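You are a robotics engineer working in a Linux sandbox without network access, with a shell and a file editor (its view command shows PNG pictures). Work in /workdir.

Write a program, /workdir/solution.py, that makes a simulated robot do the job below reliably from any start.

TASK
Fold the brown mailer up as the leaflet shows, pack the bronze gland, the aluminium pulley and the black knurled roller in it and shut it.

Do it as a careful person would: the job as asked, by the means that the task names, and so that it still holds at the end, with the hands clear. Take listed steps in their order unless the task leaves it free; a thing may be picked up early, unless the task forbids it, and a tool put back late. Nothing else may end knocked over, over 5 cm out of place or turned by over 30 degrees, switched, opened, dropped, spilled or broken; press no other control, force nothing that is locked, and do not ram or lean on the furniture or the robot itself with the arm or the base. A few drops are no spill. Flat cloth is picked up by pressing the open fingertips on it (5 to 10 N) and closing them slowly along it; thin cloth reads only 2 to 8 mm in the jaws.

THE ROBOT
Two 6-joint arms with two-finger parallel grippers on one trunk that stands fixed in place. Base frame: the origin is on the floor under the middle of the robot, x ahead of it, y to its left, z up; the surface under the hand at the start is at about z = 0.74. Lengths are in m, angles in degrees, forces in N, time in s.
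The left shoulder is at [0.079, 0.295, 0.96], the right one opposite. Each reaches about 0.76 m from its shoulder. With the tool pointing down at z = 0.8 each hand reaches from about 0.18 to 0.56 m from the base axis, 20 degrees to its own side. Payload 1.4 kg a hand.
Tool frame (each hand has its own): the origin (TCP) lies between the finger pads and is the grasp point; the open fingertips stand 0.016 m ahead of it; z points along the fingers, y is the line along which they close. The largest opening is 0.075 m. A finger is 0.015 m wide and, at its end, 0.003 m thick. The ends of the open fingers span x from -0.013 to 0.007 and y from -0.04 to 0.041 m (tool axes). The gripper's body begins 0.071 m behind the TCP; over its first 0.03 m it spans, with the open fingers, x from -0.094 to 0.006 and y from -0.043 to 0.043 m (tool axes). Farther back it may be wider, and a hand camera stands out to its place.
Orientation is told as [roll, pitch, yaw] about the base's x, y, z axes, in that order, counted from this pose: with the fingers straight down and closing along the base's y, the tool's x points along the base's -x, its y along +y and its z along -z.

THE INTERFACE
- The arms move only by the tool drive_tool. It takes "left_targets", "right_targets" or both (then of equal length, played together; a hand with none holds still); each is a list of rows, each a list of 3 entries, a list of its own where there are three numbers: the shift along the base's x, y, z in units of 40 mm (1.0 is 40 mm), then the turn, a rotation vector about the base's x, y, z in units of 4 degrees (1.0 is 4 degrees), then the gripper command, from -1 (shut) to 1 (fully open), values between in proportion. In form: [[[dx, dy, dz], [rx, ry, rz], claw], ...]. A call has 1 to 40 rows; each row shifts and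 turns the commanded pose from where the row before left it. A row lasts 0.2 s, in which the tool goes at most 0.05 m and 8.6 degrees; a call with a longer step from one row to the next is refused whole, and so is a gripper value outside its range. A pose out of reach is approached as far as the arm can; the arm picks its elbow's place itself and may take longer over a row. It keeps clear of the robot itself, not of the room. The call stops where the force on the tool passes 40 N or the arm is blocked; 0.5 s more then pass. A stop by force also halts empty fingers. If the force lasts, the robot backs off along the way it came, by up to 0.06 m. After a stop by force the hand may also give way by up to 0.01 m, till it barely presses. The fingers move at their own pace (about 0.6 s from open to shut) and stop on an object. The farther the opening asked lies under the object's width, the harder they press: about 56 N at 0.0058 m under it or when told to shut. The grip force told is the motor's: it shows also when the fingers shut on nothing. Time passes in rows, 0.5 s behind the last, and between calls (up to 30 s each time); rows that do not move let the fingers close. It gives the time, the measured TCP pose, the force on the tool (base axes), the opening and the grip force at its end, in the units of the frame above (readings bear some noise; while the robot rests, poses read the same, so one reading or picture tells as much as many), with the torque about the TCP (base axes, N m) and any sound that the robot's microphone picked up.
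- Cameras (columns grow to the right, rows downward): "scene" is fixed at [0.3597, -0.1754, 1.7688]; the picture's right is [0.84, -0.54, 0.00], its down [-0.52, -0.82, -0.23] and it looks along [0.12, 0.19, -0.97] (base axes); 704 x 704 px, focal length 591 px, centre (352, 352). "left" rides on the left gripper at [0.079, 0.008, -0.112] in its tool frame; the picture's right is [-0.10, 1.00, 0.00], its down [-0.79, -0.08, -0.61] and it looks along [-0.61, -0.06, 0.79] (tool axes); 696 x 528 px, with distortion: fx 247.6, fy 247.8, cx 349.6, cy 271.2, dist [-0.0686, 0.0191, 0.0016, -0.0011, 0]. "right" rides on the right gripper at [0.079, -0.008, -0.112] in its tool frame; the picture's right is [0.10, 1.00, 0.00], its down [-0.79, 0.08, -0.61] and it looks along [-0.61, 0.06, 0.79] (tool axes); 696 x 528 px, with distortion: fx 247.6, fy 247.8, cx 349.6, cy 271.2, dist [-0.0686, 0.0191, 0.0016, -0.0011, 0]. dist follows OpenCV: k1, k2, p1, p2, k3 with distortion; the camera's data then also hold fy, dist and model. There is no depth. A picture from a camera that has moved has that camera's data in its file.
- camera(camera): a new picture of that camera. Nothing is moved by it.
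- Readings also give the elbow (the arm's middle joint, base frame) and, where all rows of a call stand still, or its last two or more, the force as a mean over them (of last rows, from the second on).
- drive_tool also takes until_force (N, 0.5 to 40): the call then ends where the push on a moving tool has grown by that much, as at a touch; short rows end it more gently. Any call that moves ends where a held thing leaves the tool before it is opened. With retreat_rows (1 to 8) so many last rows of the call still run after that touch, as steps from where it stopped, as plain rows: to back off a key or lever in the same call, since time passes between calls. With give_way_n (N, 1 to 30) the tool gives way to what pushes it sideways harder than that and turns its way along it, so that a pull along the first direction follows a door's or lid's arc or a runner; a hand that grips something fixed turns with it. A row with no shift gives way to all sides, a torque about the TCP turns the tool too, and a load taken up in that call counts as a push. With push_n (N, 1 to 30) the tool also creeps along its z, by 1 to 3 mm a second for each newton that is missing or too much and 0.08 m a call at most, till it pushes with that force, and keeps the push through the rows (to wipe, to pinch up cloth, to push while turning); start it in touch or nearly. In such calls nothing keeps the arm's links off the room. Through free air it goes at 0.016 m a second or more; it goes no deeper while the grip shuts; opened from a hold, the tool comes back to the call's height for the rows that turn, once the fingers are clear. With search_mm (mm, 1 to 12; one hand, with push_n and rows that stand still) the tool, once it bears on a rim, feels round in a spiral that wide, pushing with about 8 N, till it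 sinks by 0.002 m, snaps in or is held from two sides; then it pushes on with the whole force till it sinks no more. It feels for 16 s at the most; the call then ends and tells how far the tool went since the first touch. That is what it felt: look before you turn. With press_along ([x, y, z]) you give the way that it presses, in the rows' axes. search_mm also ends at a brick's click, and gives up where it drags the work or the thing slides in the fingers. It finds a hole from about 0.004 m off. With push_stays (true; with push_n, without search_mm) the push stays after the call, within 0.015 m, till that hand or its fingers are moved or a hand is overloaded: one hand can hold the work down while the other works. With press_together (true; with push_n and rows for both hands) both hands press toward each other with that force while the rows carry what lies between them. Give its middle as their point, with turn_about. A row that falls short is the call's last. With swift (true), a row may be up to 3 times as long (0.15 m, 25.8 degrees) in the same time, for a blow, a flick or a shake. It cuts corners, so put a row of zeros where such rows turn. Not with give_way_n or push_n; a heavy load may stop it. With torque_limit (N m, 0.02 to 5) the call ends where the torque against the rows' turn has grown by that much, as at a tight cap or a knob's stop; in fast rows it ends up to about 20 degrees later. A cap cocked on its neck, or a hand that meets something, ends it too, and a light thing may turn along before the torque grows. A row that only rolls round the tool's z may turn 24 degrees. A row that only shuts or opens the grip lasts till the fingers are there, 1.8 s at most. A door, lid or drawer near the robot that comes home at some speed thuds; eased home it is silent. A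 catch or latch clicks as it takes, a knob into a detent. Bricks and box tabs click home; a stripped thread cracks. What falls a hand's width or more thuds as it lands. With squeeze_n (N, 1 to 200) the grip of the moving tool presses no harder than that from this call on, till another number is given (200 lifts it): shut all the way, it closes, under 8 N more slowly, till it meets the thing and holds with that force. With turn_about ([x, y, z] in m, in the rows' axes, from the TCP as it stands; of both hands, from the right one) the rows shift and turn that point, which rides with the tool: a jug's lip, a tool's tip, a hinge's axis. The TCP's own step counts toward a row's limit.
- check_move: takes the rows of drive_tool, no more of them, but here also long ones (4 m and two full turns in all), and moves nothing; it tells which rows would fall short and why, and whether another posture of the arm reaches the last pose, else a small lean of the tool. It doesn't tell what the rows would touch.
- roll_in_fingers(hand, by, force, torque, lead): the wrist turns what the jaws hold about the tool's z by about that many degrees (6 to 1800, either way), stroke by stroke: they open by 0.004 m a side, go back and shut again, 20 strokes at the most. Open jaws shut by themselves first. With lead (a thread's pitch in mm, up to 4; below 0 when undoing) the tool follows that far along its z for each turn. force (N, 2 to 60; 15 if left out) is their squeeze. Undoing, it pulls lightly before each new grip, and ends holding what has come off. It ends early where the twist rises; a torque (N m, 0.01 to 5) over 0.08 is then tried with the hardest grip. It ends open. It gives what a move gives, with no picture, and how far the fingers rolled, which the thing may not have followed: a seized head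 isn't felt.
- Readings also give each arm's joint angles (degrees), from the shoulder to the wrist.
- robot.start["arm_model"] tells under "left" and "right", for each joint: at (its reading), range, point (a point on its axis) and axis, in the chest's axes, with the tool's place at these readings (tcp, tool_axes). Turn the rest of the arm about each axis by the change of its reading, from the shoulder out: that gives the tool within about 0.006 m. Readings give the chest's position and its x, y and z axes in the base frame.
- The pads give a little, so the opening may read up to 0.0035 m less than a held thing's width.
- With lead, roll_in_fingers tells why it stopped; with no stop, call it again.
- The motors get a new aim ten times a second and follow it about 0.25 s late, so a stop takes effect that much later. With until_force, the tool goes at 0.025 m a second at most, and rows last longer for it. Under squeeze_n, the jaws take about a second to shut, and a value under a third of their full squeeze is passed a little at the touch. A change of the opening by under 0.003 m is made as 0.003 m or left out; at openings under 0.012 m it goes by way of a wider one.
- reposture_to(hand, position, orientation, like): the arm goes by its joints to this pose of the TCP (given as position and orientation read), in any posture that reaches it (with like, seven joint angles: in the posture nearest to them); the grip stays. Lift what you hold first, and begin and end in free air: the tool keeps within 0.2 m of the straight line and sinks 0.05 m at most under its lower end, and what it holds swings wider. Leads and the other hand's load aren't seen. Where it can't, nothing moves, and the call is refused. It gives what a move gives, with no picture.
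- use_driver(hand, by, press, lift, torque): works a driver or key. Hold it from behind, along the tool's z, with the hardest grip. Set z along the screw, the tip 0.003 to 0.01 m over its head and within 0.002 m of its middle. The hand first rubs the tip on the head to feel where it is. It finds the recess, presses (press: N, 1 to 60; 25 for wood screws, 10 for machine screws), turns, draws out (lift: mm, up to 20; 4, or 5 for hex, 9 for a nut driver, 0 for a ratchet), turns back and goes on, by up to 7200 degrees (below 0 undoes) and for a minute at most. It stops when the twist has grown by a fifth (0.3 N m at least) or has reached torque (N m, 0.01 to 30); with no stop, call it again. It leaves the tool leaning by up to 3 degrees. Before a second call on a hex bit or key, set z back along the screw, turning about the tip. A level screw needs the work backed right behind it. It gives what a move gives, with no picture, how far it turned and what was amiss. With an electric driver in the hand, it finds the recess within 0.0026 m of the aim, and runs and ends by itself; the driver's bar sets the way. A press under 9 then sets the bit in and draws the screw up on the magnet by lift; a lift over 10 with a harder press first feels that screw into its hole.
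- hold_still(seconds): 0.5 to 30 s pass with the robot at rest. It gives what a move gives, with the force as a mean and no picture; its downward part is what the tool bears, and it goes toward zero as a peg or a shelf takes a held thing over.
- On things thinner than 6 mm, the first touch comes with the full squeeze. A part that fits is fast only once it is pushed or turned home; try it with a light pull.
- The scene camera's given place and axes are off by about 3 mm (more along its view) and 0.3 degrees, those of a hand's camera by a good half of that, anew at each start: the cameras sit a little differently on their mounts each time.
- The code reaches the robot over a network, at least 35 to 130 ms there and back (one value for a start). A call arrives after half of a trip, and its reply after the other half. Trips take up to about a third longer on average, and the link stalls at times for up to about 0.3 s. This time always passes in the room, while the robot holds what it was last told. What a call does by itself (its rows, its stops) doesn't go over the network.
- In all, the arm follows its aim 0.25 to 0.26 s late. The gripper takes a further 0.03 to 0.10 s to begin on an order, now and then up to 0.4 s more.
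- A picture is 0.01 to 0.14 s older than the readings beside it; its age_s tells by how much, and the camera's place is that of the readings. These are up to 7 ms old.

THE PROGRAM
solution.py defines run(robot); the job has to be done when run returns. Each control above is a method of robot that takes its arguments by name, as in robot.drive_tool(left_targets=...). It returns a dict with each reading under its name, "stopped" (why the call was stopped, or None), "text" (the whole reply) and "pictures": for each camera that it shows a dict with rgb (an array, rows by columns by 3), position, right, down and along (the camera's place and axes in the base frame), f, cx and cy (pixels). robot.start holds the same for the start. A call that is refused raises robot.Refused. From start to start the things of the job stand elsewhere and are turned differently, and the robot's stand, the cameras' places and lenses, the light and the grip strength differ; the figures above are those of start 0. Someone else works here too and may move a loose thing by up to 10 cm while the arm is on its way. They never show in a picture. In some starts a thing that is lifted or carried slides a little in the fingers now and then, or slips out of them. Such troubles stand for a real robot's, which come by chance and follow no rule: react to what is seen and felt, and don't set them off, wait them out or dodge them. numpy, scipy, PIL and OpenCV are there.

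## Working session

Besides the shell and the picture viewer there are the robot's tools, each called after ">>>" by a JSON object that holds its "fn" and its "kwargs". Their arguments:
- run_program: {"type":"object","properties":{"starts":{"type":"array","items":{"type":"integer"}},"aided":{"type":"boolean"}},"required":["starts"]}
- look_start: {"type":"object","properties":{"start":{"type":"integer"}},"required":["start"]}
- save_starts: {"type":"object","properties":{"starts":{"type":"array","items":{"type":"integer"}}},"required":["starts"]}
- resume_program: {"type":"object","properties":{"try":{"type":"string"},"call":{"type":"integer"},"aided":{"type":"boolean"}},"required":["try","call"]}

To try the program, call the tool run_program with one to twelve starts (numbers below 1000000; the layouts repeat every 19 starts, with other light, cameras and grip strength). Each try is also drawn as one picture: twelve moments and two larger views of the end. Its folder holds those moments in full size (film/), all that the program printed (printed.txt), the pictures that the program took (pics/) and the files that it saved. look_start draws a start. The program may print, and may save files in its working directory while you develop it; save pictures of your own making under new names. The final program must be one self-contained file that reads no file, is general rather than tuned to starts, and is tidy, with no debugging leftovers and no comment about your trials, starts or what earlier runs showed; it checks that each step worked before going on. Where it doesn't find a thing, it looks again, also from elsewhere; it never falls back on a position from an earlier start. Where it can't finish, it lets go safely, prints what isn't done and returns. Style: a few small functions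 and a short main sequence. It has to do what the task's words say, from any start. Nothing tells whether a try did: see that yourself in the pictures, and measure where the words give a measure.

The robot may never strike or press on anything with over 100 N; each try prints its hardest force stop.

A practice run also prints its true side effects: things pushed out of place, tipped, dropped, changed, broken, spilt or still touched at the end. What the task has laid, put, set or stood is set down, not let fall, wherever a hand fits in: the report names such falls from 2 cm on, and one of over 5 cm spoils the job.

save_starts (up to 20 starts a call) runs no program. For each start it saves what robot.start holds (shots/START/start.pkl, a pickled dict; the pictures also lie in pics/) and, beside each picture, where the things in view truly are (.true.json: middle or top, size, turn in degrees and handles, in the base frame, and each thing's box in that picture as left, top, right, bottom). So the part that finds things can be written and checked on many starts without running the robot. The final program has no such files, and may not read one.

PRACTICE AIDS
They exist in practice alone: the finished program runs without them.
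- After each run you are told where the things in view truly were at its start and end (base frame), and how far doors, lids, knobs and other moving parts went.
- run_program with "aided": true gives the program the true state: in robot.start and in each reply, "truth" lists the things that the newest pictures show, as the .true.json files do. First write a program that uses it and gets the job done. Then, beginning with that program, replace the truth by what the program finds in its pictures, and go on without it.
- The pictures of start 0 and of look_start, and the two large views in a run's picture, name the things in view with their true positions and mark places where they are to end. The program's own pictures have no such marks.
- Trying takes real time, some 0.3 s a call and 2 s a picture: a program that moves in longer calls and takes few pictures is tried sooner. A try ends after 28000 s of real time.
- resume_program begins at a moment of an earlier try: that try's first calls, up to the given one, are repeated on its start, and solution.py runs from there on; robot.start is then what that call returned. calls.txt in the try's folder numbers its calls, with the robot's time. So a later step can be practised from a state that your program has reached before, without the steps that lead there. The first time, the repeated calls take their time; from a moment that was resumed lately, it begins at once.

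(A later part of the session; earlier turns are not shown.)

```bash
cd /workdir; ls
```

```text
__pycache__
cal.py
dev0.py
dev1.py
dry.py
e.py
fit0.py
geo.py
hand.py
mk.sh
mont.py
off.py
pics
rect.py
runs
shots
solution.py
start0
v
```

```bash
cd /workdir; cat geo.py; cat dev1.py
```

```text
import cv2
import numpy as np
from scipy import ndimage
from scipy.spatial.transform import Rotation

# Lengths are in mm and angles in degrees. Mailer frame: origin on the table under the middle of
# its floor, X along its length, Y toward the lid, Z up.
TABLE_Z = 740.0
CARD = 3.0
TOOL_DOWN = np.diag([-1.0, 1.0, -1.0])
TIP = 16.0


def turn(axis, degrees):
    axis = np.eye(3)["xyz".index(axis)] if isinstance(axis, str) else np.asarray(axis, float)
    return Rotation.from_rotvec(axis * degrees, degrees=True).as_matrix()


def pose(position=(0, 0, 0), axes=np.eye(3)):
    matrix = np.eye(4)
    matrix[:3, :3], matrix[:3, 3] = axes, position
    return matrix


def place(matrix, points):
    return np.asarray(points, float) @ matrix[:3, :3].T + matrix[:3, 3]


def about(point, axes):
    return pose(np.asarray(point, float) - axes @ np.asarray(point, float), axes)


def mirrored(half):
    return half + [(-x, y) for x, y in half[::-1]]


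def die_cut():
    """Panels by name: (parent, point on the crease, axis of the crease, outline when flat)."""
    panels = {
        "floor": (None, None, None, mirrored([(98.3, -54), (98.3, 54)])),
        "front": ("floor", (0, -54), (-1, 0), mirrored([(95, -120), (95, -54)])),
        "back": ("floor", (0, 54), (1, 0), mirrored([(95, 54), (95, 120)])),
        "lid": ("back", (0, 120), (1, 0), mirrored([(87, 120), (87, 224.5)])),
        "flap": ("lid", (0, 224.5), (1, 0), mirrored([(82.5, 224.5), (82.5, 264), (80, 274), (73, 281), (63, 284)])),
    }
    ear = [(95, 57), (141, 57), (145, 61), (145, 102), (121, 116), (95, 118)]
    sides = {
        "outer": ("floor", [(98.3, -55), (164.3, -55), (164.3, 55), (98.3, 55)]),
        "top": ("outer", [(164.3, -51), (171, -51), (171, 51), (164.3, 51)]),
        "inner": ("top", [(171, -51), (235.5, -48.3), (235.5, 48.3), (171, 51)]),
        "back ear": ("back", ear),
        "front ear": ("front", [(x, -y) for x, y in ear[::-1]]),
        "wing": ("lid", [(87, 122), (99, 124), (110, 129), (122, 138), (133, 151), (144, 167), (144, 198), (87, 218)]),
    }
    for side, sign in (("left", -1), ("right", 1)):
        for name, (parent, outline) in sides.items():
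            parent = f"{side} {parent}" if parent in sides else parent
            corners = [(sign * x, y) for x, y in outline][::sign]
            panels[f"{side} {name}"] = (parent, (sign * outline[0][0], 0), (0, -sign), corners)
    return panels


PANELS = die_cut()


def panel_poses(folds):
    """Where each panel's flat coordinates lie in the mailer frame, for the given crease angles."""
    poses = {}
    for name, (parent, point, axis, _) in PANELS.items():
        if parent is None:
            poses[name] = pose((0, 0, CARD / 2))
        else:
            poses[name] = poses[parent] @ about((*point, 0), turn((*axis, 0), folds.get(name, 0.0)))
    return poses


class View:
    """A picture with its lens and the camera's pose in the base frame."""

    def __init__(self, picture):
        self.rgb = picture["rgb"]
        self.focal = np.array([picture["f"], picture.get("fy", picture["f"])])
        self.centre = np.array([picture["cx"], picture["cy"]]) - 0.5
        self.dist = np.array(picture.get("dist", np.zeros(5)), float)
        axes = Rotation.from_matrix(np.array([picture[k] for k in ("right", "down", "along")]).T).as_matrix()
        self.pose = pose(1000 * np.array(picture["position"]), axes)

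    def pixels(self, points):
        """Pixels of points given in the camera's own frame."""
        depth = np.maximum(points[..., 2], 1.0)
        x, y = (np.clip(points[..., i] / depth, -2, 2) for i in (0, 1))
        k1, k2, p1, p2, _ = self.dist
        r = x * x + y * y
        gain = 1 + k1 * r + k2 * r * r
        bent = x * gain + 2 * p1 * x * y + p2 * (r + 2 * x * x), y * gain + p1 * (r + 2 * y * y) + 2 * p2 * x * y
        return np.stack(bent, -1) * self.focal + self.centre

    def project(self, points):
        return self.pixels(place(np.linalg.inv(self.pose), points))


def joint_axes(model, angles):
    """Points on the axes of an arm's joints, their directions, and the tool's pose (base frame)."""
    chain, points, axes = pose((0, 0, 960)), [], []
    for point, axis, at, angle in zip(model["point"], model["axis"], model["at"], angles):
        point = 1000 * np.array(point)
        points.append(place(chain, point))
        axes.append(chain[:3, :3] @ axis)
        chain = chain @ about(point, turn(axis, angle - at))
    return np.array(points), np.array(axes), chain @ pose(1000 * np.array(model["tcp"]), np.array(model["tool_axes"]).T)
np.set_printoptions(precision=1,suppress=True,linewidth=200)
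JOINTS=[0,1,3,4,5,6]; KP=np.array([80,80,80,10,10,10.])
def down(yaw=0,lean=0,toward=0):
    "tool down; yaw: direction (box deg) in which the body side (-x) points; fingers then lean by `lean` to point toward direction `toward`"
    return turn('z',toward)@turn('y',-lean)@turn('z',-toward)@turn('z',yaw)@TOOL_DOWN
def rotvec(R): return Rotation.from_matrix(R).as_rotvec(degrees=True)
class Arm:
    def __init__(s,h,r,cal):
        s.h=h; s.model=r['arm_model'][h] if 'arm_model' in r else ARM[h]; s.cal=np.array(cal); s.update(r); s.cmd=s.read.copy(); s.grip=np.clip(r[h+'_opening']/0.0375-1,-1,1); s.grip=-1 if s.grip<-0.8 else s.grip
    def update(s,r):
        s.read=reading(r,s.h)@pose((0,0,TIP)); s.q=np.array(r[s.h+'_joint angles']); s.force=np.array(r[s.h+'_ft_force']); s.opening=1000*r[s.h+'_opening']
    def jac(s,q):
        P,A,T=joint_axes(s.model,q); T=T@pose((0,0,TIP))
        return np.r_[np.cross(np.radians(A),T[:3,3]-P).T,A.T][:,JOINTS],T
    def ik(s,T,q):
        q=q.copy()
        for i in range(12):
            J,F=s.jac(q); e=np.r_[T[:3,3]-F[:3,3],rotvec(T[:3,:3]@F[:3,:3].T)]
            if np.abs(e).max()<0.2: break
            dq=np.linalg.solve(J.T@J+1e-3*np.eye(6),J.T@e); q[JOINTS]+=dq*min(1,25/np.abs(dq).max())
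        return q
    def err(s,q): return s.jac(q)[0]@s.cal[:6]+np.r_[s.cal[6:9],0,0,0]
    def true(s):
        e=s.err(s.q); return pose(s.read[:3,3]+e[:3],turn(e[3:],1)@s.read[:3,:3])
    def command(s,T,q,F=None,at=(0,0,0),Mo=(0,0,0)):
        q=s.ik(T,q); e=s.err(q); C=pose(T[:3,3]-e[:3],turn(e[3:],-1)@T[:3,:3])
        if F is not None and np.any(F):
            J,A=s.jac(q); dq=np.zeros(7); dq[JOINTS]=np.degrees((np.degrees(J[:3].T@F)/1000+J[3:].T@(np.cross(T[:3,:3]@np.array(at,float),F)/1000+Mo))/KP); B=s.jac(q+dq)[1]
            if np.linalg.norm((B-A)[:3,3])>135: print('OFFSET',s.h,(B-A)[:3,3],F,file=__import__('sys').stderr)
            C=pose(C[:3,3]+B[:3,3]-A[:3,3],B[:3,:3]@A[:3,:3].T@C[:3,:3])
        return C,q
SHORT={'front wall':'F','back wall':'B','lid':'Lid','tuck flap':'Fl'}
class Dev:
    def __init__(s,robot,start,M=None):
        s.robot=robot; s.fake=type(robot).__name__=='Fake'; s.r=robot.start; s.T={}; s.take(s.r)
        s.arm={h:Arm(h,s.r,CAL[start,h]) for h in('left','right')}
        if 'brown mailer' not in s.T: s.look(quiet=True)
        s.frame()
    def take(s,r):
        t=r.get('truth') or []
        if isinstance(t,dict): t=t['things']
        for x in t: s.T[x['name']]=x
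        return t
    def frame(s):
        m=s.T['brown mailer']; s.M=pose([*(1000*np.array(m['centre'][:2])),740],turn('z',m['yaw']))
    def look(s,*cams,quiet=False):
        seen={}
        for c in cams or ['scene']:
            s.pic=s.robot.camera(camera=c)
            for x in s.take(s.pic): seen[x['name']]=x
        m=s.T['brown mailer']; A={}
        for n,x in sorted(seen.items()):
            if 'now' in x and abs(x['now'])>0.9: w=n[13:]; A[SHORT.get(w,''.join(k[0] for k in w.split()))]=round(x['now'])
        if not quiet: print('  LOOK',place(np.linalg.inv(s.M),1000*np.array(m['centre']))[:2].round(),m['yaw'],'tilt',m['tilt'],' '.join(f'{k}={v}' for k,v in A.items()))
        s.A=__import__('collections').defaultdict(lambda:60*s.fake,{SHORT.get(n[13:],''.join(k[0] for k in n[13:].split())):x['now'] for n,x in s.T.items() if 'now' in x and not s.fake})
    def seen(s,h):
        "tip by the hand camera, flat blank only"
        p=s.robot.camera(camera=h); s.take(p); a=s.arm[h]; tool=reading(s.r,h)
        x,n,m,e=fit_camera(View(p['pictures'][h]),s.M,tool,a.opening); R=tool[:3,:3]
        x=x-np.r_[R@a.cal[9:12]+np.cross(np.radians(R@a.cal[12:]),R@[-79,0,128]),R@a.cal[12:]]; x-=a.err(a.q)
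        print('  SEEN extra',x[:3]@s.M[:3,:3],x[3:]@s.M[:3,:3],n,m)
    def tip(s,h,off=(0,0,0)): return place(np.linalg.inv(s.M)@s.arm[h].true(),off)
    def go(s,left=None,right=None,step=40,off=(0,0,0),tag='',soft=False,**kw):
        P={h:v for h,v in(('left',left),('right',right)) if v}
        rows={h:[] for h in P}; Q={h:s.arm[h].q for h in P}
        for i in range(max(map(len,P.values()))):
            D={};n=1
            for h,v in P.items():
                a=s.arm[h]; w=v[min(i,len(v)-1)]; F=None; at=off if h==list(P)[0] else (0,0,0); Mo=np.zeros(3)
                for x in w[2:]:
                    if isinstance(x,dict): at=x.get('at',at); Mo=s.M[:3,:3]@np.array(x.get('M',Mo),float)
                    elif np.ndim(x): F=s.M[:3,:3]@np.array(x,float)
                    else: a.grip=x
                C,Q[h]=a.command(s.M@pose(w[0],w[1])@pose(-np.array(at,float)),Q[h],F,at,Mo)
                dp=place(C,(0,0,-TIP))-place(a.cmd,(0,0,-TIP)); dr=rotvec(C[:3,:3]@a.cmd[:3,:3].T)
                n=max(n,int(np.ceil(np.linalg.norm(dp)/step-1e-6)),int(np.ceil(np.linalg.norm(dr)/8))); D[h]=dp,dr; a.cmd=C
            for h,(dp,dr) in D.items(): rows[h]+=[[list(dp/n/40),list(dr/n/4),float(s.arm[h].grip)]]*n
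        N=len(rows[h])
        for i in range(0,N,40):
            s.r=s.robot.drive_tool(**{h+'_targets':v[i:i+40] for h,v in rows.items()},**kw)
            for a in s.arm.values(): a.update(s.r)
            if s.r['stopped']:
                print('  STOP',s.r['stopped'][:85],'of',N)
                if 'until_force' not in kw and not soft: s.look('left','right','scene'); raise SystemExit
                for h in P: s.arm[h].cmd=s.arm[h].read.copy()
                break
        for h in P:
            a=s.arm[h]; w=P[h][-1]; gap=np.linalg.norm((a.cmd-a.read)[:3,3])
            if gap>7 and not any(np.ndim(x) for x in w[2:]) and np.linalg.norm(a.force)<3.5: print('  GAP',h,(a.cmd-a.read)[:3,3])
            if f'{h} hand out of reach' in s.r['text']: a.cmd=a.read.copy()
        ex=[l for l in s.r['text'].split('\n') if not l.startswith(('left_','right_','chest','time','left joints','right joints','truth','stops so far'))]
        ex=[e for e in ex if not e.startswith('stopped in')]
        if tag!='-' or ex: print(tag,*[f"{h[0]} {s.tip(h,off)} F{s.arm[h].force@s.M[:3,:3]} o{s.arm[h].opening:.0f}" for h in P],*[e.split('as far as the arm can')[-1][:130] for e in ex])
        return s.r
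def hand(side,out=0,fwd=0,yaw=0,swing=0):
    return turn('z',-side*swing)@turn('x',fwd)@turn('y',side*out)@turn('z',90+side*yaw)@TOOL_DOWN
def polar(h,u,a,r,t=0):
    u=np.array(u,float); z=np.array([0,0,1.]); c,s=np.cos(np.radians(a)),np.sin(np.radians(a))
    return np.array(h,float)+r*(u*c+z*s)+t*(z*c-u*s)
H={-1:'left',1:'right'}
def hold(d,side,xy,R,n=22,above=110):
    h=H[side]; p=np.array([*xy,5.])
    d.go(**{h:[(p-above*R[:,2],R,-1),(p,R)]},step=25,tag='-')
    d.go(**{h:[(p-[0,0,2],R,(0,0,-n))]},step=12,tag='hold')
def away(d,side,dist=100):
    a=d.arm[H[side]]; T=np.linalg.inv(d.M)@a.true(); d.go(**{H[side]:[(T[:3,3],T[:3,:3]),(T[:3,3]-dist*T[:3,2],T[:3,:3])]},step=15,tag='-')
def slide(d,goal,pts=((-80,-15),(80,-15)),press=6,out=20):
    "goal (x,y,yaw) base"
    G=np.linalg.inv(d.M)@pose((*goal[:2],740),turn('z',goal[2])); R=[hand(s,out,0,90) for s in(-1,1)]
    A=[np.array([*p,0.]) for p in pts]; B=[place(G,p) for p in A]; up=lambda z:np.array([0,0,z])
    lag=[(b-a)/max(np.linalg.norm(b-a),1)*0.4*press for a,b in zip(A,B)]
    d.go(**{H[s]:[(A[i]-110*R[i][:,2],R[i],-1),(A[i]+up(12),R[i])] for i,s in enumerate((-1,1))},step=25,tag='-')
    S=list(enumerate((-1,1)))
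    d.go(**{H[s]:[(A[i]+up(2),R[i]),(A[i]+up(2),R[i],up(-press))] for i,s in S},step=10,tag='-')
    A=[d.tip(H[s])*[1,1,0] for i,s in S]; B=[place(G,p) for p in A]; E=[np.zeros(3)]*2
    for k in range(3):
        d.go(**{H[s]:[(B[i]+E[i]+up(2),R[i],up(-press)+lag[i])] for i,s in S},step=10,tag='-')
        e=[(B[i]-d.tip(H[s]))*[1,1,0]*(not d.fake) for i,s in S]; E=[E[i]+e[i] for i,s in S]
        if np.abs(e).max()<4: break
    d.go(**{H[s]:[(B[i]+up(2),R[i],up(-press)),(B[i]+up(2),R[i]),(B[i]+up(15),R[i])] for i,s in S},step=15,tag='-')
    d.go(**{H[s]:[(B[i]-110*R[i][:,2],R[i])] for i,s in enumerate((-1,1))},step=25,tag='-')
    if d.fake: d.T['brown mailer'].update(centre=[goal[0]/1000,goal[1]/1000,.741],yaw=goal[2])
    d.look('left','right','scene',quiet=True); d.frame(); print('slid',d.T['brown mailer']['centre'],d.T['brown mailer']['yaw'])
def pinch_lift(d,X=-30,to=35,P=24,S=13):
    at=(0,39,0); p=np.array([X,-46,3.]); R=lambda a:hand(-1,0,-a,90)
    d.go(left=[(p+[0,0,60],R(-2),1),(p+[0,0,8],R(-2))],off=at,tag='-')
    d.go(left=[(p,R(-2)),(p,R(-2),(0,0,-P))],off=at,step=10,tag='-')
    d.go(left=[(p,R(-2),-1,(0,0,-P))],off=at,squeeze_n=S,tag='-'); o=d.arm['left'].opening
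    d.go(left=[(p,R(a),(0,3,-P),dict(M=(-0.25,0,0))) for a in np.linspace(3,to,6)],off=(0,o/2+2,0),step=10,tag='rolled'); d.look('left')
    d.go(left=[(p,R(to),1,(0,0,-6))],off=at,squeeze_n=200,tag='-'); d.look('left'); d.go(left=[(p,R(to)),(p+[0,0,40],R(to)),(p+[0,0,80],R(0))],off=at,tag='-'); d.look('left')
V=lambda *a:np.array(a,float)
def radial(side,xy):
    v=V(*xy[:2])-[60,-300*side]; return turn('z',np.degrees(np.arctan2(v[1],v[0])))@turn('y',-np.interp(np.hypot(*v),[380,500,600,700],[0,22,37,52]))@TOOL_DOWN
def park(d):
    M=d.M; d.M=pose((0,0,740)); P=lambda n:1000*np.array(d.T[n]['centre'][:2])
    d.go(**{H[s]:[(V(330,-s*300,170),radial(s,(330,-s*300)),1)] for s in(-1,1)},tag='-'); d.look(quiet=True)
    for n,s,to in(('bronze gland',-1,(350,440)),('aluminium pulley',-1,(450,440)),('black knurled roller',1,(380,-440))):
        h=H[s]; q=V(*to,3); Q=radial(s,q); old=V(0,0)
        while np.abs(P(n)-old).max()>4:
            old=P(n); p=V(*old,3); R=radial(s,p); p=p+6*R[:,2]*[1,1,0]; d.go(**{h:[(p+[0,0,60],R,1),(p+[0,0,35],R)]},step=30,tag='-'); d.look(h,'scene',quiet=True)
        d.go(**{h:[(p,R)]},step=20,tag='-'); d.go(**{h:[(p,R,-1)]},squeeze_n=30,tag='-')
        d.go(**{h:[(p+[0,0,30],R),(q+[0,0,30],Q),(q+[0,0,10],Q),(q,Q)]},step=30,tag='-'); d.go(**{h:[(q,Q,1)]},squeeze_n=200,tag='-'); d.go(**{h:[(q+[0,0,90],Q)]},tag='-')
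    d.M=M

def settle(d,h,p,R,at=(0,0,0),*extra):
    "go to p in free air, correcting by the readings"
    p=V(*p); e=0*p
    for k in range(3):
        d.go(**{h:[(p+e,R,*extra)]},off=at,step=15,tag='-'); m=p-d.tip(h,at); e=e+0.8*m
        if np.abs(m[:2]).max()<1: break
    return e*[1,1,0]
def back_pinch(d):
    p=V(-109,48.9,3); R=lambda a:hand(-1,0,a,90); at=(0,-36.5,0); F=(0,-5,-25)
    d.go(left=[(p+[0,0,50],R(-2),0.867),(p+[0,0,15],R(-2))],off=at,tag='-'); p=p+settle(d,'left',p+[0,0,6],R(-2),at); print(d.tip('left',at),d.arm['left'].opening)
    if not d.fake: d.seen('left')
    d.go(left=[(p,R(-2)),(p,R(-2),(0,0,F[2]))],off=at,step=10,tag='-'); d.look('left',quiet=True)
    d.go(left=[(p,R(-2),-1,F)],off=at,squeeze_n=18,tag='-'); o=d.arm['left'].opening
    d.go(left=[(p,R(a),F,dict(M=(0.25,0,0))) for a in(8,16,23)],off=(0,-o/2-2,0),step=10,tag=f'rolled {o}'); d.look('left')
    d.go(left=[(p,R(23),1,(0,0,-10))],off=at,squeeze_n=200,tag='-')
    d.go(left=[(p,R(23)),(p+[-5,-15,40],R(23)),(p+[-60,0,90],R(10))],off=at,step=20,tag='-'); d.look('left'); d.frame()
    assert d.A['B']>3
```

```bash
cd /workdir; cat e.py; cat fit0.py; cat cal.py; cat mk.sh; cat dry.py
```

```text
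I=np.interp
def run(robot):
    d=Dev(robot,10); park(d); slide(d,(360,50,-90),pts=((-200,0),(200,0)),press=8)
    d.go(right=[([180,30,110],hand(1,45,0,90))],tag='-')
    back_pinch(d)
    R=lambda a:hand(-1,60,0,0,I(a,[0,60,100],[22,5,-5])); C=lambda a,X=-67:(polar((X,54,1.5),(0,1,0),a,186,-8),R(a))
    d.go(left=[(V(-150,150,90),R(0),-1),(V(-130,230,60),R(0)),(V(-110,235,4),R(0)),(V(-70,242,4),R(0))],step=20,tag='under'); d.look('left')
    hold(d,1,(70,-25),hand(1,50,0,90,22),above=70,n=15)
    for A in((10,20,30,45,60),(75,90,98)):
        d.go(left=[C(a) for a in A],step=15); d.look('left','right','scene')
    d.go(left=[C(a) for a in(90,75,60,45,36)]+[C(36,-130)],step=15); d.look('left','right','scene')
    away(d,1,60); d.look('left','right','scene'); d.frame(); a0=d.A['B']
    hold(d,1,(158,0),hand(1,35,0,0),above=70,n=20)
    R=lambda a:hand(-1,I(a,[45,110,170],[68,62,35]),0,I(a,[100,150],[0,80]),I(a,[45,90,140,170],[2,-10,-20,-10]))
    C=lambda a,X=-55:(polar((X,54,1.5),(0,1,0),a,I(a,[110,160],[190,150]),-8),R(a))
    S=lambda a:(C(a,-110)[0],hand(-1,68,0,0,8))
    d.go(left=[S(a0-10),C(a0-10)],step=15)
    for A in((a0+5,a0+15),(80,90),(100,110,120,130)):
        d.go(left=[C(a) for a in A],step=15); d.look('left','right','scene')
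    robot.hold_still(seconds=30); d.look('left','right','scene')
    d.go(left=[C(a) for a in(115,100,85,70,60)],step=15); d.look('left','right','scene')
    d.go(left=[C(a) for a in range(70,171,10)],step=15); d.look('left','right','scene')
    d.go(left=[C(a) for a in range(160,69,-10)]+[S(70)],step=15); d.look('left','right','scene')
from geo import *
NAMES=list(PANELS)
def cut_edges(spacing=4.0):
    rows=[]
    for index,(name,(parent,point,axis,outline)) in enumerate(PANELS.items()):
        rings=[outline]+([[(x-2.4,y-11.3),(x-2.4,y+11.3),(x+2.4,y+11.3),(x+2.4,y-11.3)] for x in(-92,92) for y in(-28.4,28.4)] if parent is None else [])
        for k,ring in enumerate(rings):
            ring=np.array(ring,float)
            for a,b in zip(ring,np.roll(ring,-1,0)):
                L=np.linalg.norm(b-a); n=max(1,int(L/spacing)); t=(b-a)/L; out=np.array([t[1],-t[0]])
                for s in (np.arange(n)+.5)/n:
                    p=a+s*(b-a)
                    crease=k==0 and any(cv2.pointPolygonTest(np.float32(o[3]),tuple(p+0.5*out),False)>0 for o in PANELS.values())
                    notch=(abs(p[0])<14 and p[1]<-119) or (abs(p[0])>235 and 16<abs(p[1])<41)
                    if not notch: rows.append((index,*p,*out,crease))
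    return np.array(rows)
EDGES=cut_edges()
def hand_mask(v,tool,opening):
    m=np.zeros(v.rgb.shape[:2],np.uint8); g=opening/2
    parts=[[(x,s*(g+y),z) for x,y,z in[(7,-1,17),(7,3,17),(-7,-1,17),(-7,3,17),(8,0,-72),(8,32,-72),(8,32,-55),(-92,0,-55),(-92,32,-55)]] for s in(-1,1)]
    parts.append([(x,y,z) for x in(8,-95) for y in(-62,62) for z in(-68,-95)])
    for p in parts:
        uv=v.project(place(tool,p)); cv2.fillConvexPoly(m,cv2.convexHull(np.round(uv).astype(np.int32)),1)
    return cv2.dilate(m,np.ones((9,9),np.uint8))>0
def sample(im,uv): return cv2.remap(im,uv[...,0].astype(np.float32),uv[...,1].astype(np.float32),cv2.INTER_LINEAR,borderMode=cv2.BORDER_REPLICATE)
def fit_camera(v,M,tool,opening,draw=None,free=None):
    "returns correction x (shift mm, rotvec deg about the tip) of the camera, flat blank"
    E=EDGES[EDGES[:,5]==0]; P=place(M,np.c_[E[:,1:3],np.full(len(E),CARD)]); N=np.c_[E[:,3:5],0*E[:,0]]@M[:3,:3].T; Tn=np.cross(N,[0,0,1])
    rgb=v.rgb.astype(np.float32); L=np.log(cv2.GaussianBlur(rgb,(0,0),1.0)+12)
    coarse=cv2.GaussianBlur(np.clip((L[...,0]-L[...,1]),-0.05,0.15),(0,0),1.5)
    lin=cv2.GaussianBlur(rgb[...,0],(0,0),0.7)
    hid=hand_mask(v,tool,opening).astype(np.float32) if tool is not None else 0*lin
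    c=place(tool,(0,0,TIP)) if tool is not None else M[:3,3]
    def pr(x,Q): return v.pixels(place(np.linalg.inv(pose(x[:3])@about(c,turn(x[3:],1))@v.pose),Q))
    x=np.zeros(6); H,W=lin.shape
    for K in [30,20,12,8,5,4,3,3]:
        uv=pr(x,P); t=pr(x,P+Tn)-uv; n=np.c_[t[:,1],-t[:,0]]; n/=np.linalg.norm(n,axis=1)[:,None]+1e-9
        n*=np.sign(((pr(x,P+N)-uv)*n).sum(1))[:,None]
        s=np.arange(-K,K+.1,.5); Q=uv[:,None]+s[None,:,None]*n[:,None]
        prof=sample(coarse if K>6 else lin,Q); g=prof[:,:-2]-prof[:,2:]
        if K<=6: g=g/(prof.max(1)[:,None]+10)
        g=g*(sample(hid,Q)[:,1:-1]<0.1)
        j=np.argmax(g*np.exp(-.5*(s[1:-1]/K)**2),1); r=np.arange(len(j)); j=np.clip(j,1,g.shape[1]-2)
        a,b,cc=g[r,j-1],g[r,j],g[r,j+1]; d=s[j+1]+0.25*np.clip((a-cc)/np.minimum(a-2*b+cc,-1e-9),-1,1)
        depth=place(np.linalg.inv(v.pose),P)[:,2]
        ok=(b>(0.012 if K>6 else 0.04))&(uv>4).all(1)&(uv[:,0]<W-4)&(uv[:,1]<H-4)&(depth>30)&(sample(hid,uv[None])[0]<.1)
        tgt=uv+d[:,None]*n
        for it in range(5):
            u0=pr(x,P[ok]); res=((tgt[ok]-u0)*n[ok]).sum(1)
            J=np.stack([((pr(x+0.05*e,P[ok])-u0)*n[ok]).sum(1)/0.05 for e in np.eye(6)],1)
            sc=max(K/6,0.6); w=1/(1+(res/sc)**2)/sc**2/4
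            pri=np.diag(1/np.array([6,6,6,3,3,3.])**2)
            x=x+np.linalg.solve(J.T@(w[:,None]*J)+pri,J.T@(w*res)-pri@x)
    if draw is not None:
        im=v.rgb.copy()
        for p,q in zip(pr(x,P[ok]),np.abs(res)<1): cv2.circle(im,tuple(np.round(p*16).astype(int)),16,(0,0,255) if q else (255,0,0),-1,cv2.LINE_AA,4)
        draw.append(im)
    return x,int((np.abs(res)<1).sum()),int(ok.sum()),np.median(np.abs(res))
def reading(r,h): return pose(1000*np.array(r[h+'_position']),Rotation.from_euler('xyz',r[h+'_orientation'],degrees=True).as_matrix()@TOOL_DOWN)
CAL={(16, 'left'): [0.84, -0.6, 1.8, -0.66, 3.43, 1.06, 6.22, -4.0, 3.1, -0.86, -0.4, 0.09, 0.03, -0.05, 0.01], (16, 'right'): [0.02, -0.63, 1.28, -1.37, -0.12, 1.59, 0.38, -2.88, 2.06, 0.97, -1.33, -3.09, 0.08, 0.28, 0.1], (10, 'left'): [-0.48, -0.1, 0.9, -1.15, -1.08, -3.91, 0.45, -2.22, 2.86, -2.06, 1.2, 1.02, 0.19, -0.07, -0.03], (10, 'right'): [-0.33, -1.01, 2.1, 1.61, -0.75, 3.89, 17.03, -3.8, 0.36, 1.23, -2.06, 1.17, 0.23, 0.27, 0.16], (11, 'left'): [0.6, -0.33, 1.7, 1.53, 1.38, 0.21, 15.57, -0.89, 2.72, -0.44, -0.49, -1.28, 0.18, -0.0, 0.03], (11, 'right'): [-0.14, -0.41, 0.8, 2.52, 0.42, 1.32, 14.59, 2.23, -1.99, -1.87, 0.11, 1.56, 0.01, 0.08, 0.0]}
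ARM={'left': {'at': [15.37, 12.53, 0.0, 97.27, 70.15, 90.02, 15.37], 'range': [[-148.0, 173.0], [-88.0, 118.0], [0.0, 0.0], [2.0, 175.0], [-88.0, 88.0], [2.0, 178.0], [-118.0, 118.0]], 'point': [[0.06, 0.3, -0.0409], [0.0793, 0.2947, 0.0], [0.0793, 0.2947, 0.0], [0.1345, 0.2795, 0.2577], [0.3764, 0.213, 0.2312], [0.4145, 0.2026, 0.1572], [0.3765, 0.213, 0.1219]], 'axis': [[0.0, 0.0, -1.0], [0.265, 0.9643, 0.0], [0.0, 0.0, 0.0], [0.265, 0.9643, 0.0], [0.265, 0.9643, 0.0], [0.9643, -0.265, 0.0009], [-0.001, -0.0001, 1.0]], 'slides': [False, False, False, False, False, False, False], 'tcp': [0.3326, 0.2131, -0.0091], 'tool_axes': [[-1.0, -0.0001, -0.001], [-0.0001, 1.0, 0.0001], [0.001, 0.0001, -1.0]]}, 'right': {'at': [46.22, 21.23, 0.0, 81.17, 77.44, 89.7, 45.97], 'range': [[-148.0, 173.0], [-88.0, 118.0], [0.0, 0.0], [2.0, 175.0], [-88.0, 88.0], [2.0, 178.0], [-118.0, 118.0]], 'point': [[0.06, -0.3, -0.0409], [0.0738, -0.2855, 0.0], [0.0738, -0.2855, 0.0], [0.14, -0.2165, 0.2461], [0.3145, -0.0345, 0.2521], [0.342, -0.0058, 0.1782], [0.3146, -0.0341, 0.1428]], 'axis': [[0.0, 0.0, 1.0], [-0.7219, 0.6919, 0.0], [0.0, 0.0, 0.0], [-0.7219, 0.6919, 0.0], [-0.7219, 0.6919, 0.0], [-0.6919, -0.7219, -0.0029], [-0.0017, 0.0057, -1.0]], 'slides': [False, False, False, False, False, False, False], 'tcp': [0.2703, -0.0336, 0.0119], 'tool_axes': [[-1.0, -0.0044, 0.0017], [-0.0044, 1.0, 0.0057], [-0.0017, 0.0057, -1.0]]}}
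#!/bin/bash
cd /workdir; cat "$@" | grep -v '^from geo import' > /workdir/solution.py; python3 -m py_compile solution.py
import sys,pickle,importlib.util,io,contextlib,traceback
from hand import *
from off import truth
from fit0 import reading
class Fake:
    class Refused(Exception): pass
    angle=60
    def __init__(s,n):
        s.start=pickle.load(open(f'/workdir/shots/{n%19}/start.pkl','rb')); s.truth=list(truth(n%19).values()); s.start['truth']=s.truth
        s.T={h:reading(s.start,h) for h in('left','right')}; s.q={h:np.array(s.start[h+'_joint angles']) for h in s.T}; s.g={h:1 for h in s.T}; s.n=0; s.t=0
    def reply(s):
        r=dict(s.start,stopped=None,text='',time=s.t)
        for h,T in s.T.items():
            r[h+'_position']=list(T[:3,3]/1000); r[h+'_orientation']=list(Rotation.from_matrix(T[:3,:3]@TOOL_DOWN).as_euler('xyz',degrees=True)); r[h+'_joint angles']=list(s.q[h]); r[h+'_opening']=(s.g[h]+1)*.0375; r[h+'_ft_force']=[0,0,9.]
        return r
    def camera(s,camera): return s.reply()
    def hold_still(s,seconds): return s.reply()
    def drive_tool(s,left_targets=None,right_targets=None,**kw):
        rows={h:v for h,v in(('left',left_targets),('right',right_targets)) if v}; s.n+=1; W={}; N=len(list(rows.values())[0]); s.t+=N*.2+.6
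        def note(k,v,i,extra=''):
            if k not in W or v<W[k][0]: W[k]=(v,f'{k}={v:.0f}@{i+1}/{N}{extra}')
        for i in range(N):
            for h,v in rows.items():
                d,r,g=v[i]; T=s.T[h]; s.T[h]=pose(T[:3,3]+40*np.array(d),turn(r,4)@T[:3,:3]); s.g[h]=g
                if np.linalg.norm(d)>1.25 or np.linalg.norm(r)>2.15: note('STEP',0,i)
                s.q[h],e=ik(h,s.T[h]@pose((0,0,TIP)),s.q[h]); lim=np.array(ARM[h]['range']); m=np.minimum(s.q[h]-lim[:,0],lim[:,1]-s.q[h])[JOINTS]
                if e>1: note(h[0]+' UNREACH',-e,i,f' J{m.argmin()+1}')
                elif m.min()<4: note(h[0]+f' J{m.argmin()+1}',m.min(),i)
            if i%3 and i<N-1: continue
            A={}
            for h in s.T:
                A[h]={n:place(s.T[h],v) for n,v in hand_parts((s.g[h]+1)*37.5).items() if n[:2] not in('f1','f3')}; P,Ax,_=joint_axes(ARM[h],s.q[h])
                A[h].update(drum=cyl(P[5],Ax[5],34,-5,47),j4=cyl(P[4],Ax[4],34,-35,35))
                if h in rows:
                    for k,v in A[h].items():
                        v=dense(v); d=min(np.where((v[:,2]>800)&(v[:,2]<890),v[:,0]-178,99).min(),np.where((v[:,2]>890)&(abs(v[:,1])<200),v[:,0]-150,99).min())
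                        if d<8: note(h[0]+' keepout',d,i,' '+k)
            for a,v in A['left'].items():
                for b,u in A['right'].items():
                    if np.linalg.norm(v.mean(0)-u.mean(0))<140:
                        d=min(sd(v,dense(u)),sd(u,dense(v)))
                        if d<8: note('hands',d,i,f' {a}-{b}')
        if W:
            ln=[f.lineno-s.base for f in traceback.extract_stack() if f.filename.endswith('solution.py') and f.name!='go']
            print(f'call {s.n} e.py:{ln}',*[v[1] for v in W.values()],sep='  ',file=sys.stderr)
        return s.reply()
spec=importlib.util.spec_from_file_location('sol','/workdir/solution.py'); m=importlib.util.module_from_spec(spec); spec.loader.exec_module(m)
f=Fake(int(sys.argv[1])); f.base=len(open('solution.py').readlines())-len(open('e.py').readlines())
with contextlib.redirect_stdout(io.StringIO()): m.run(f)
print('dry ok',f.n,'calls',round(f.t),'s')
```

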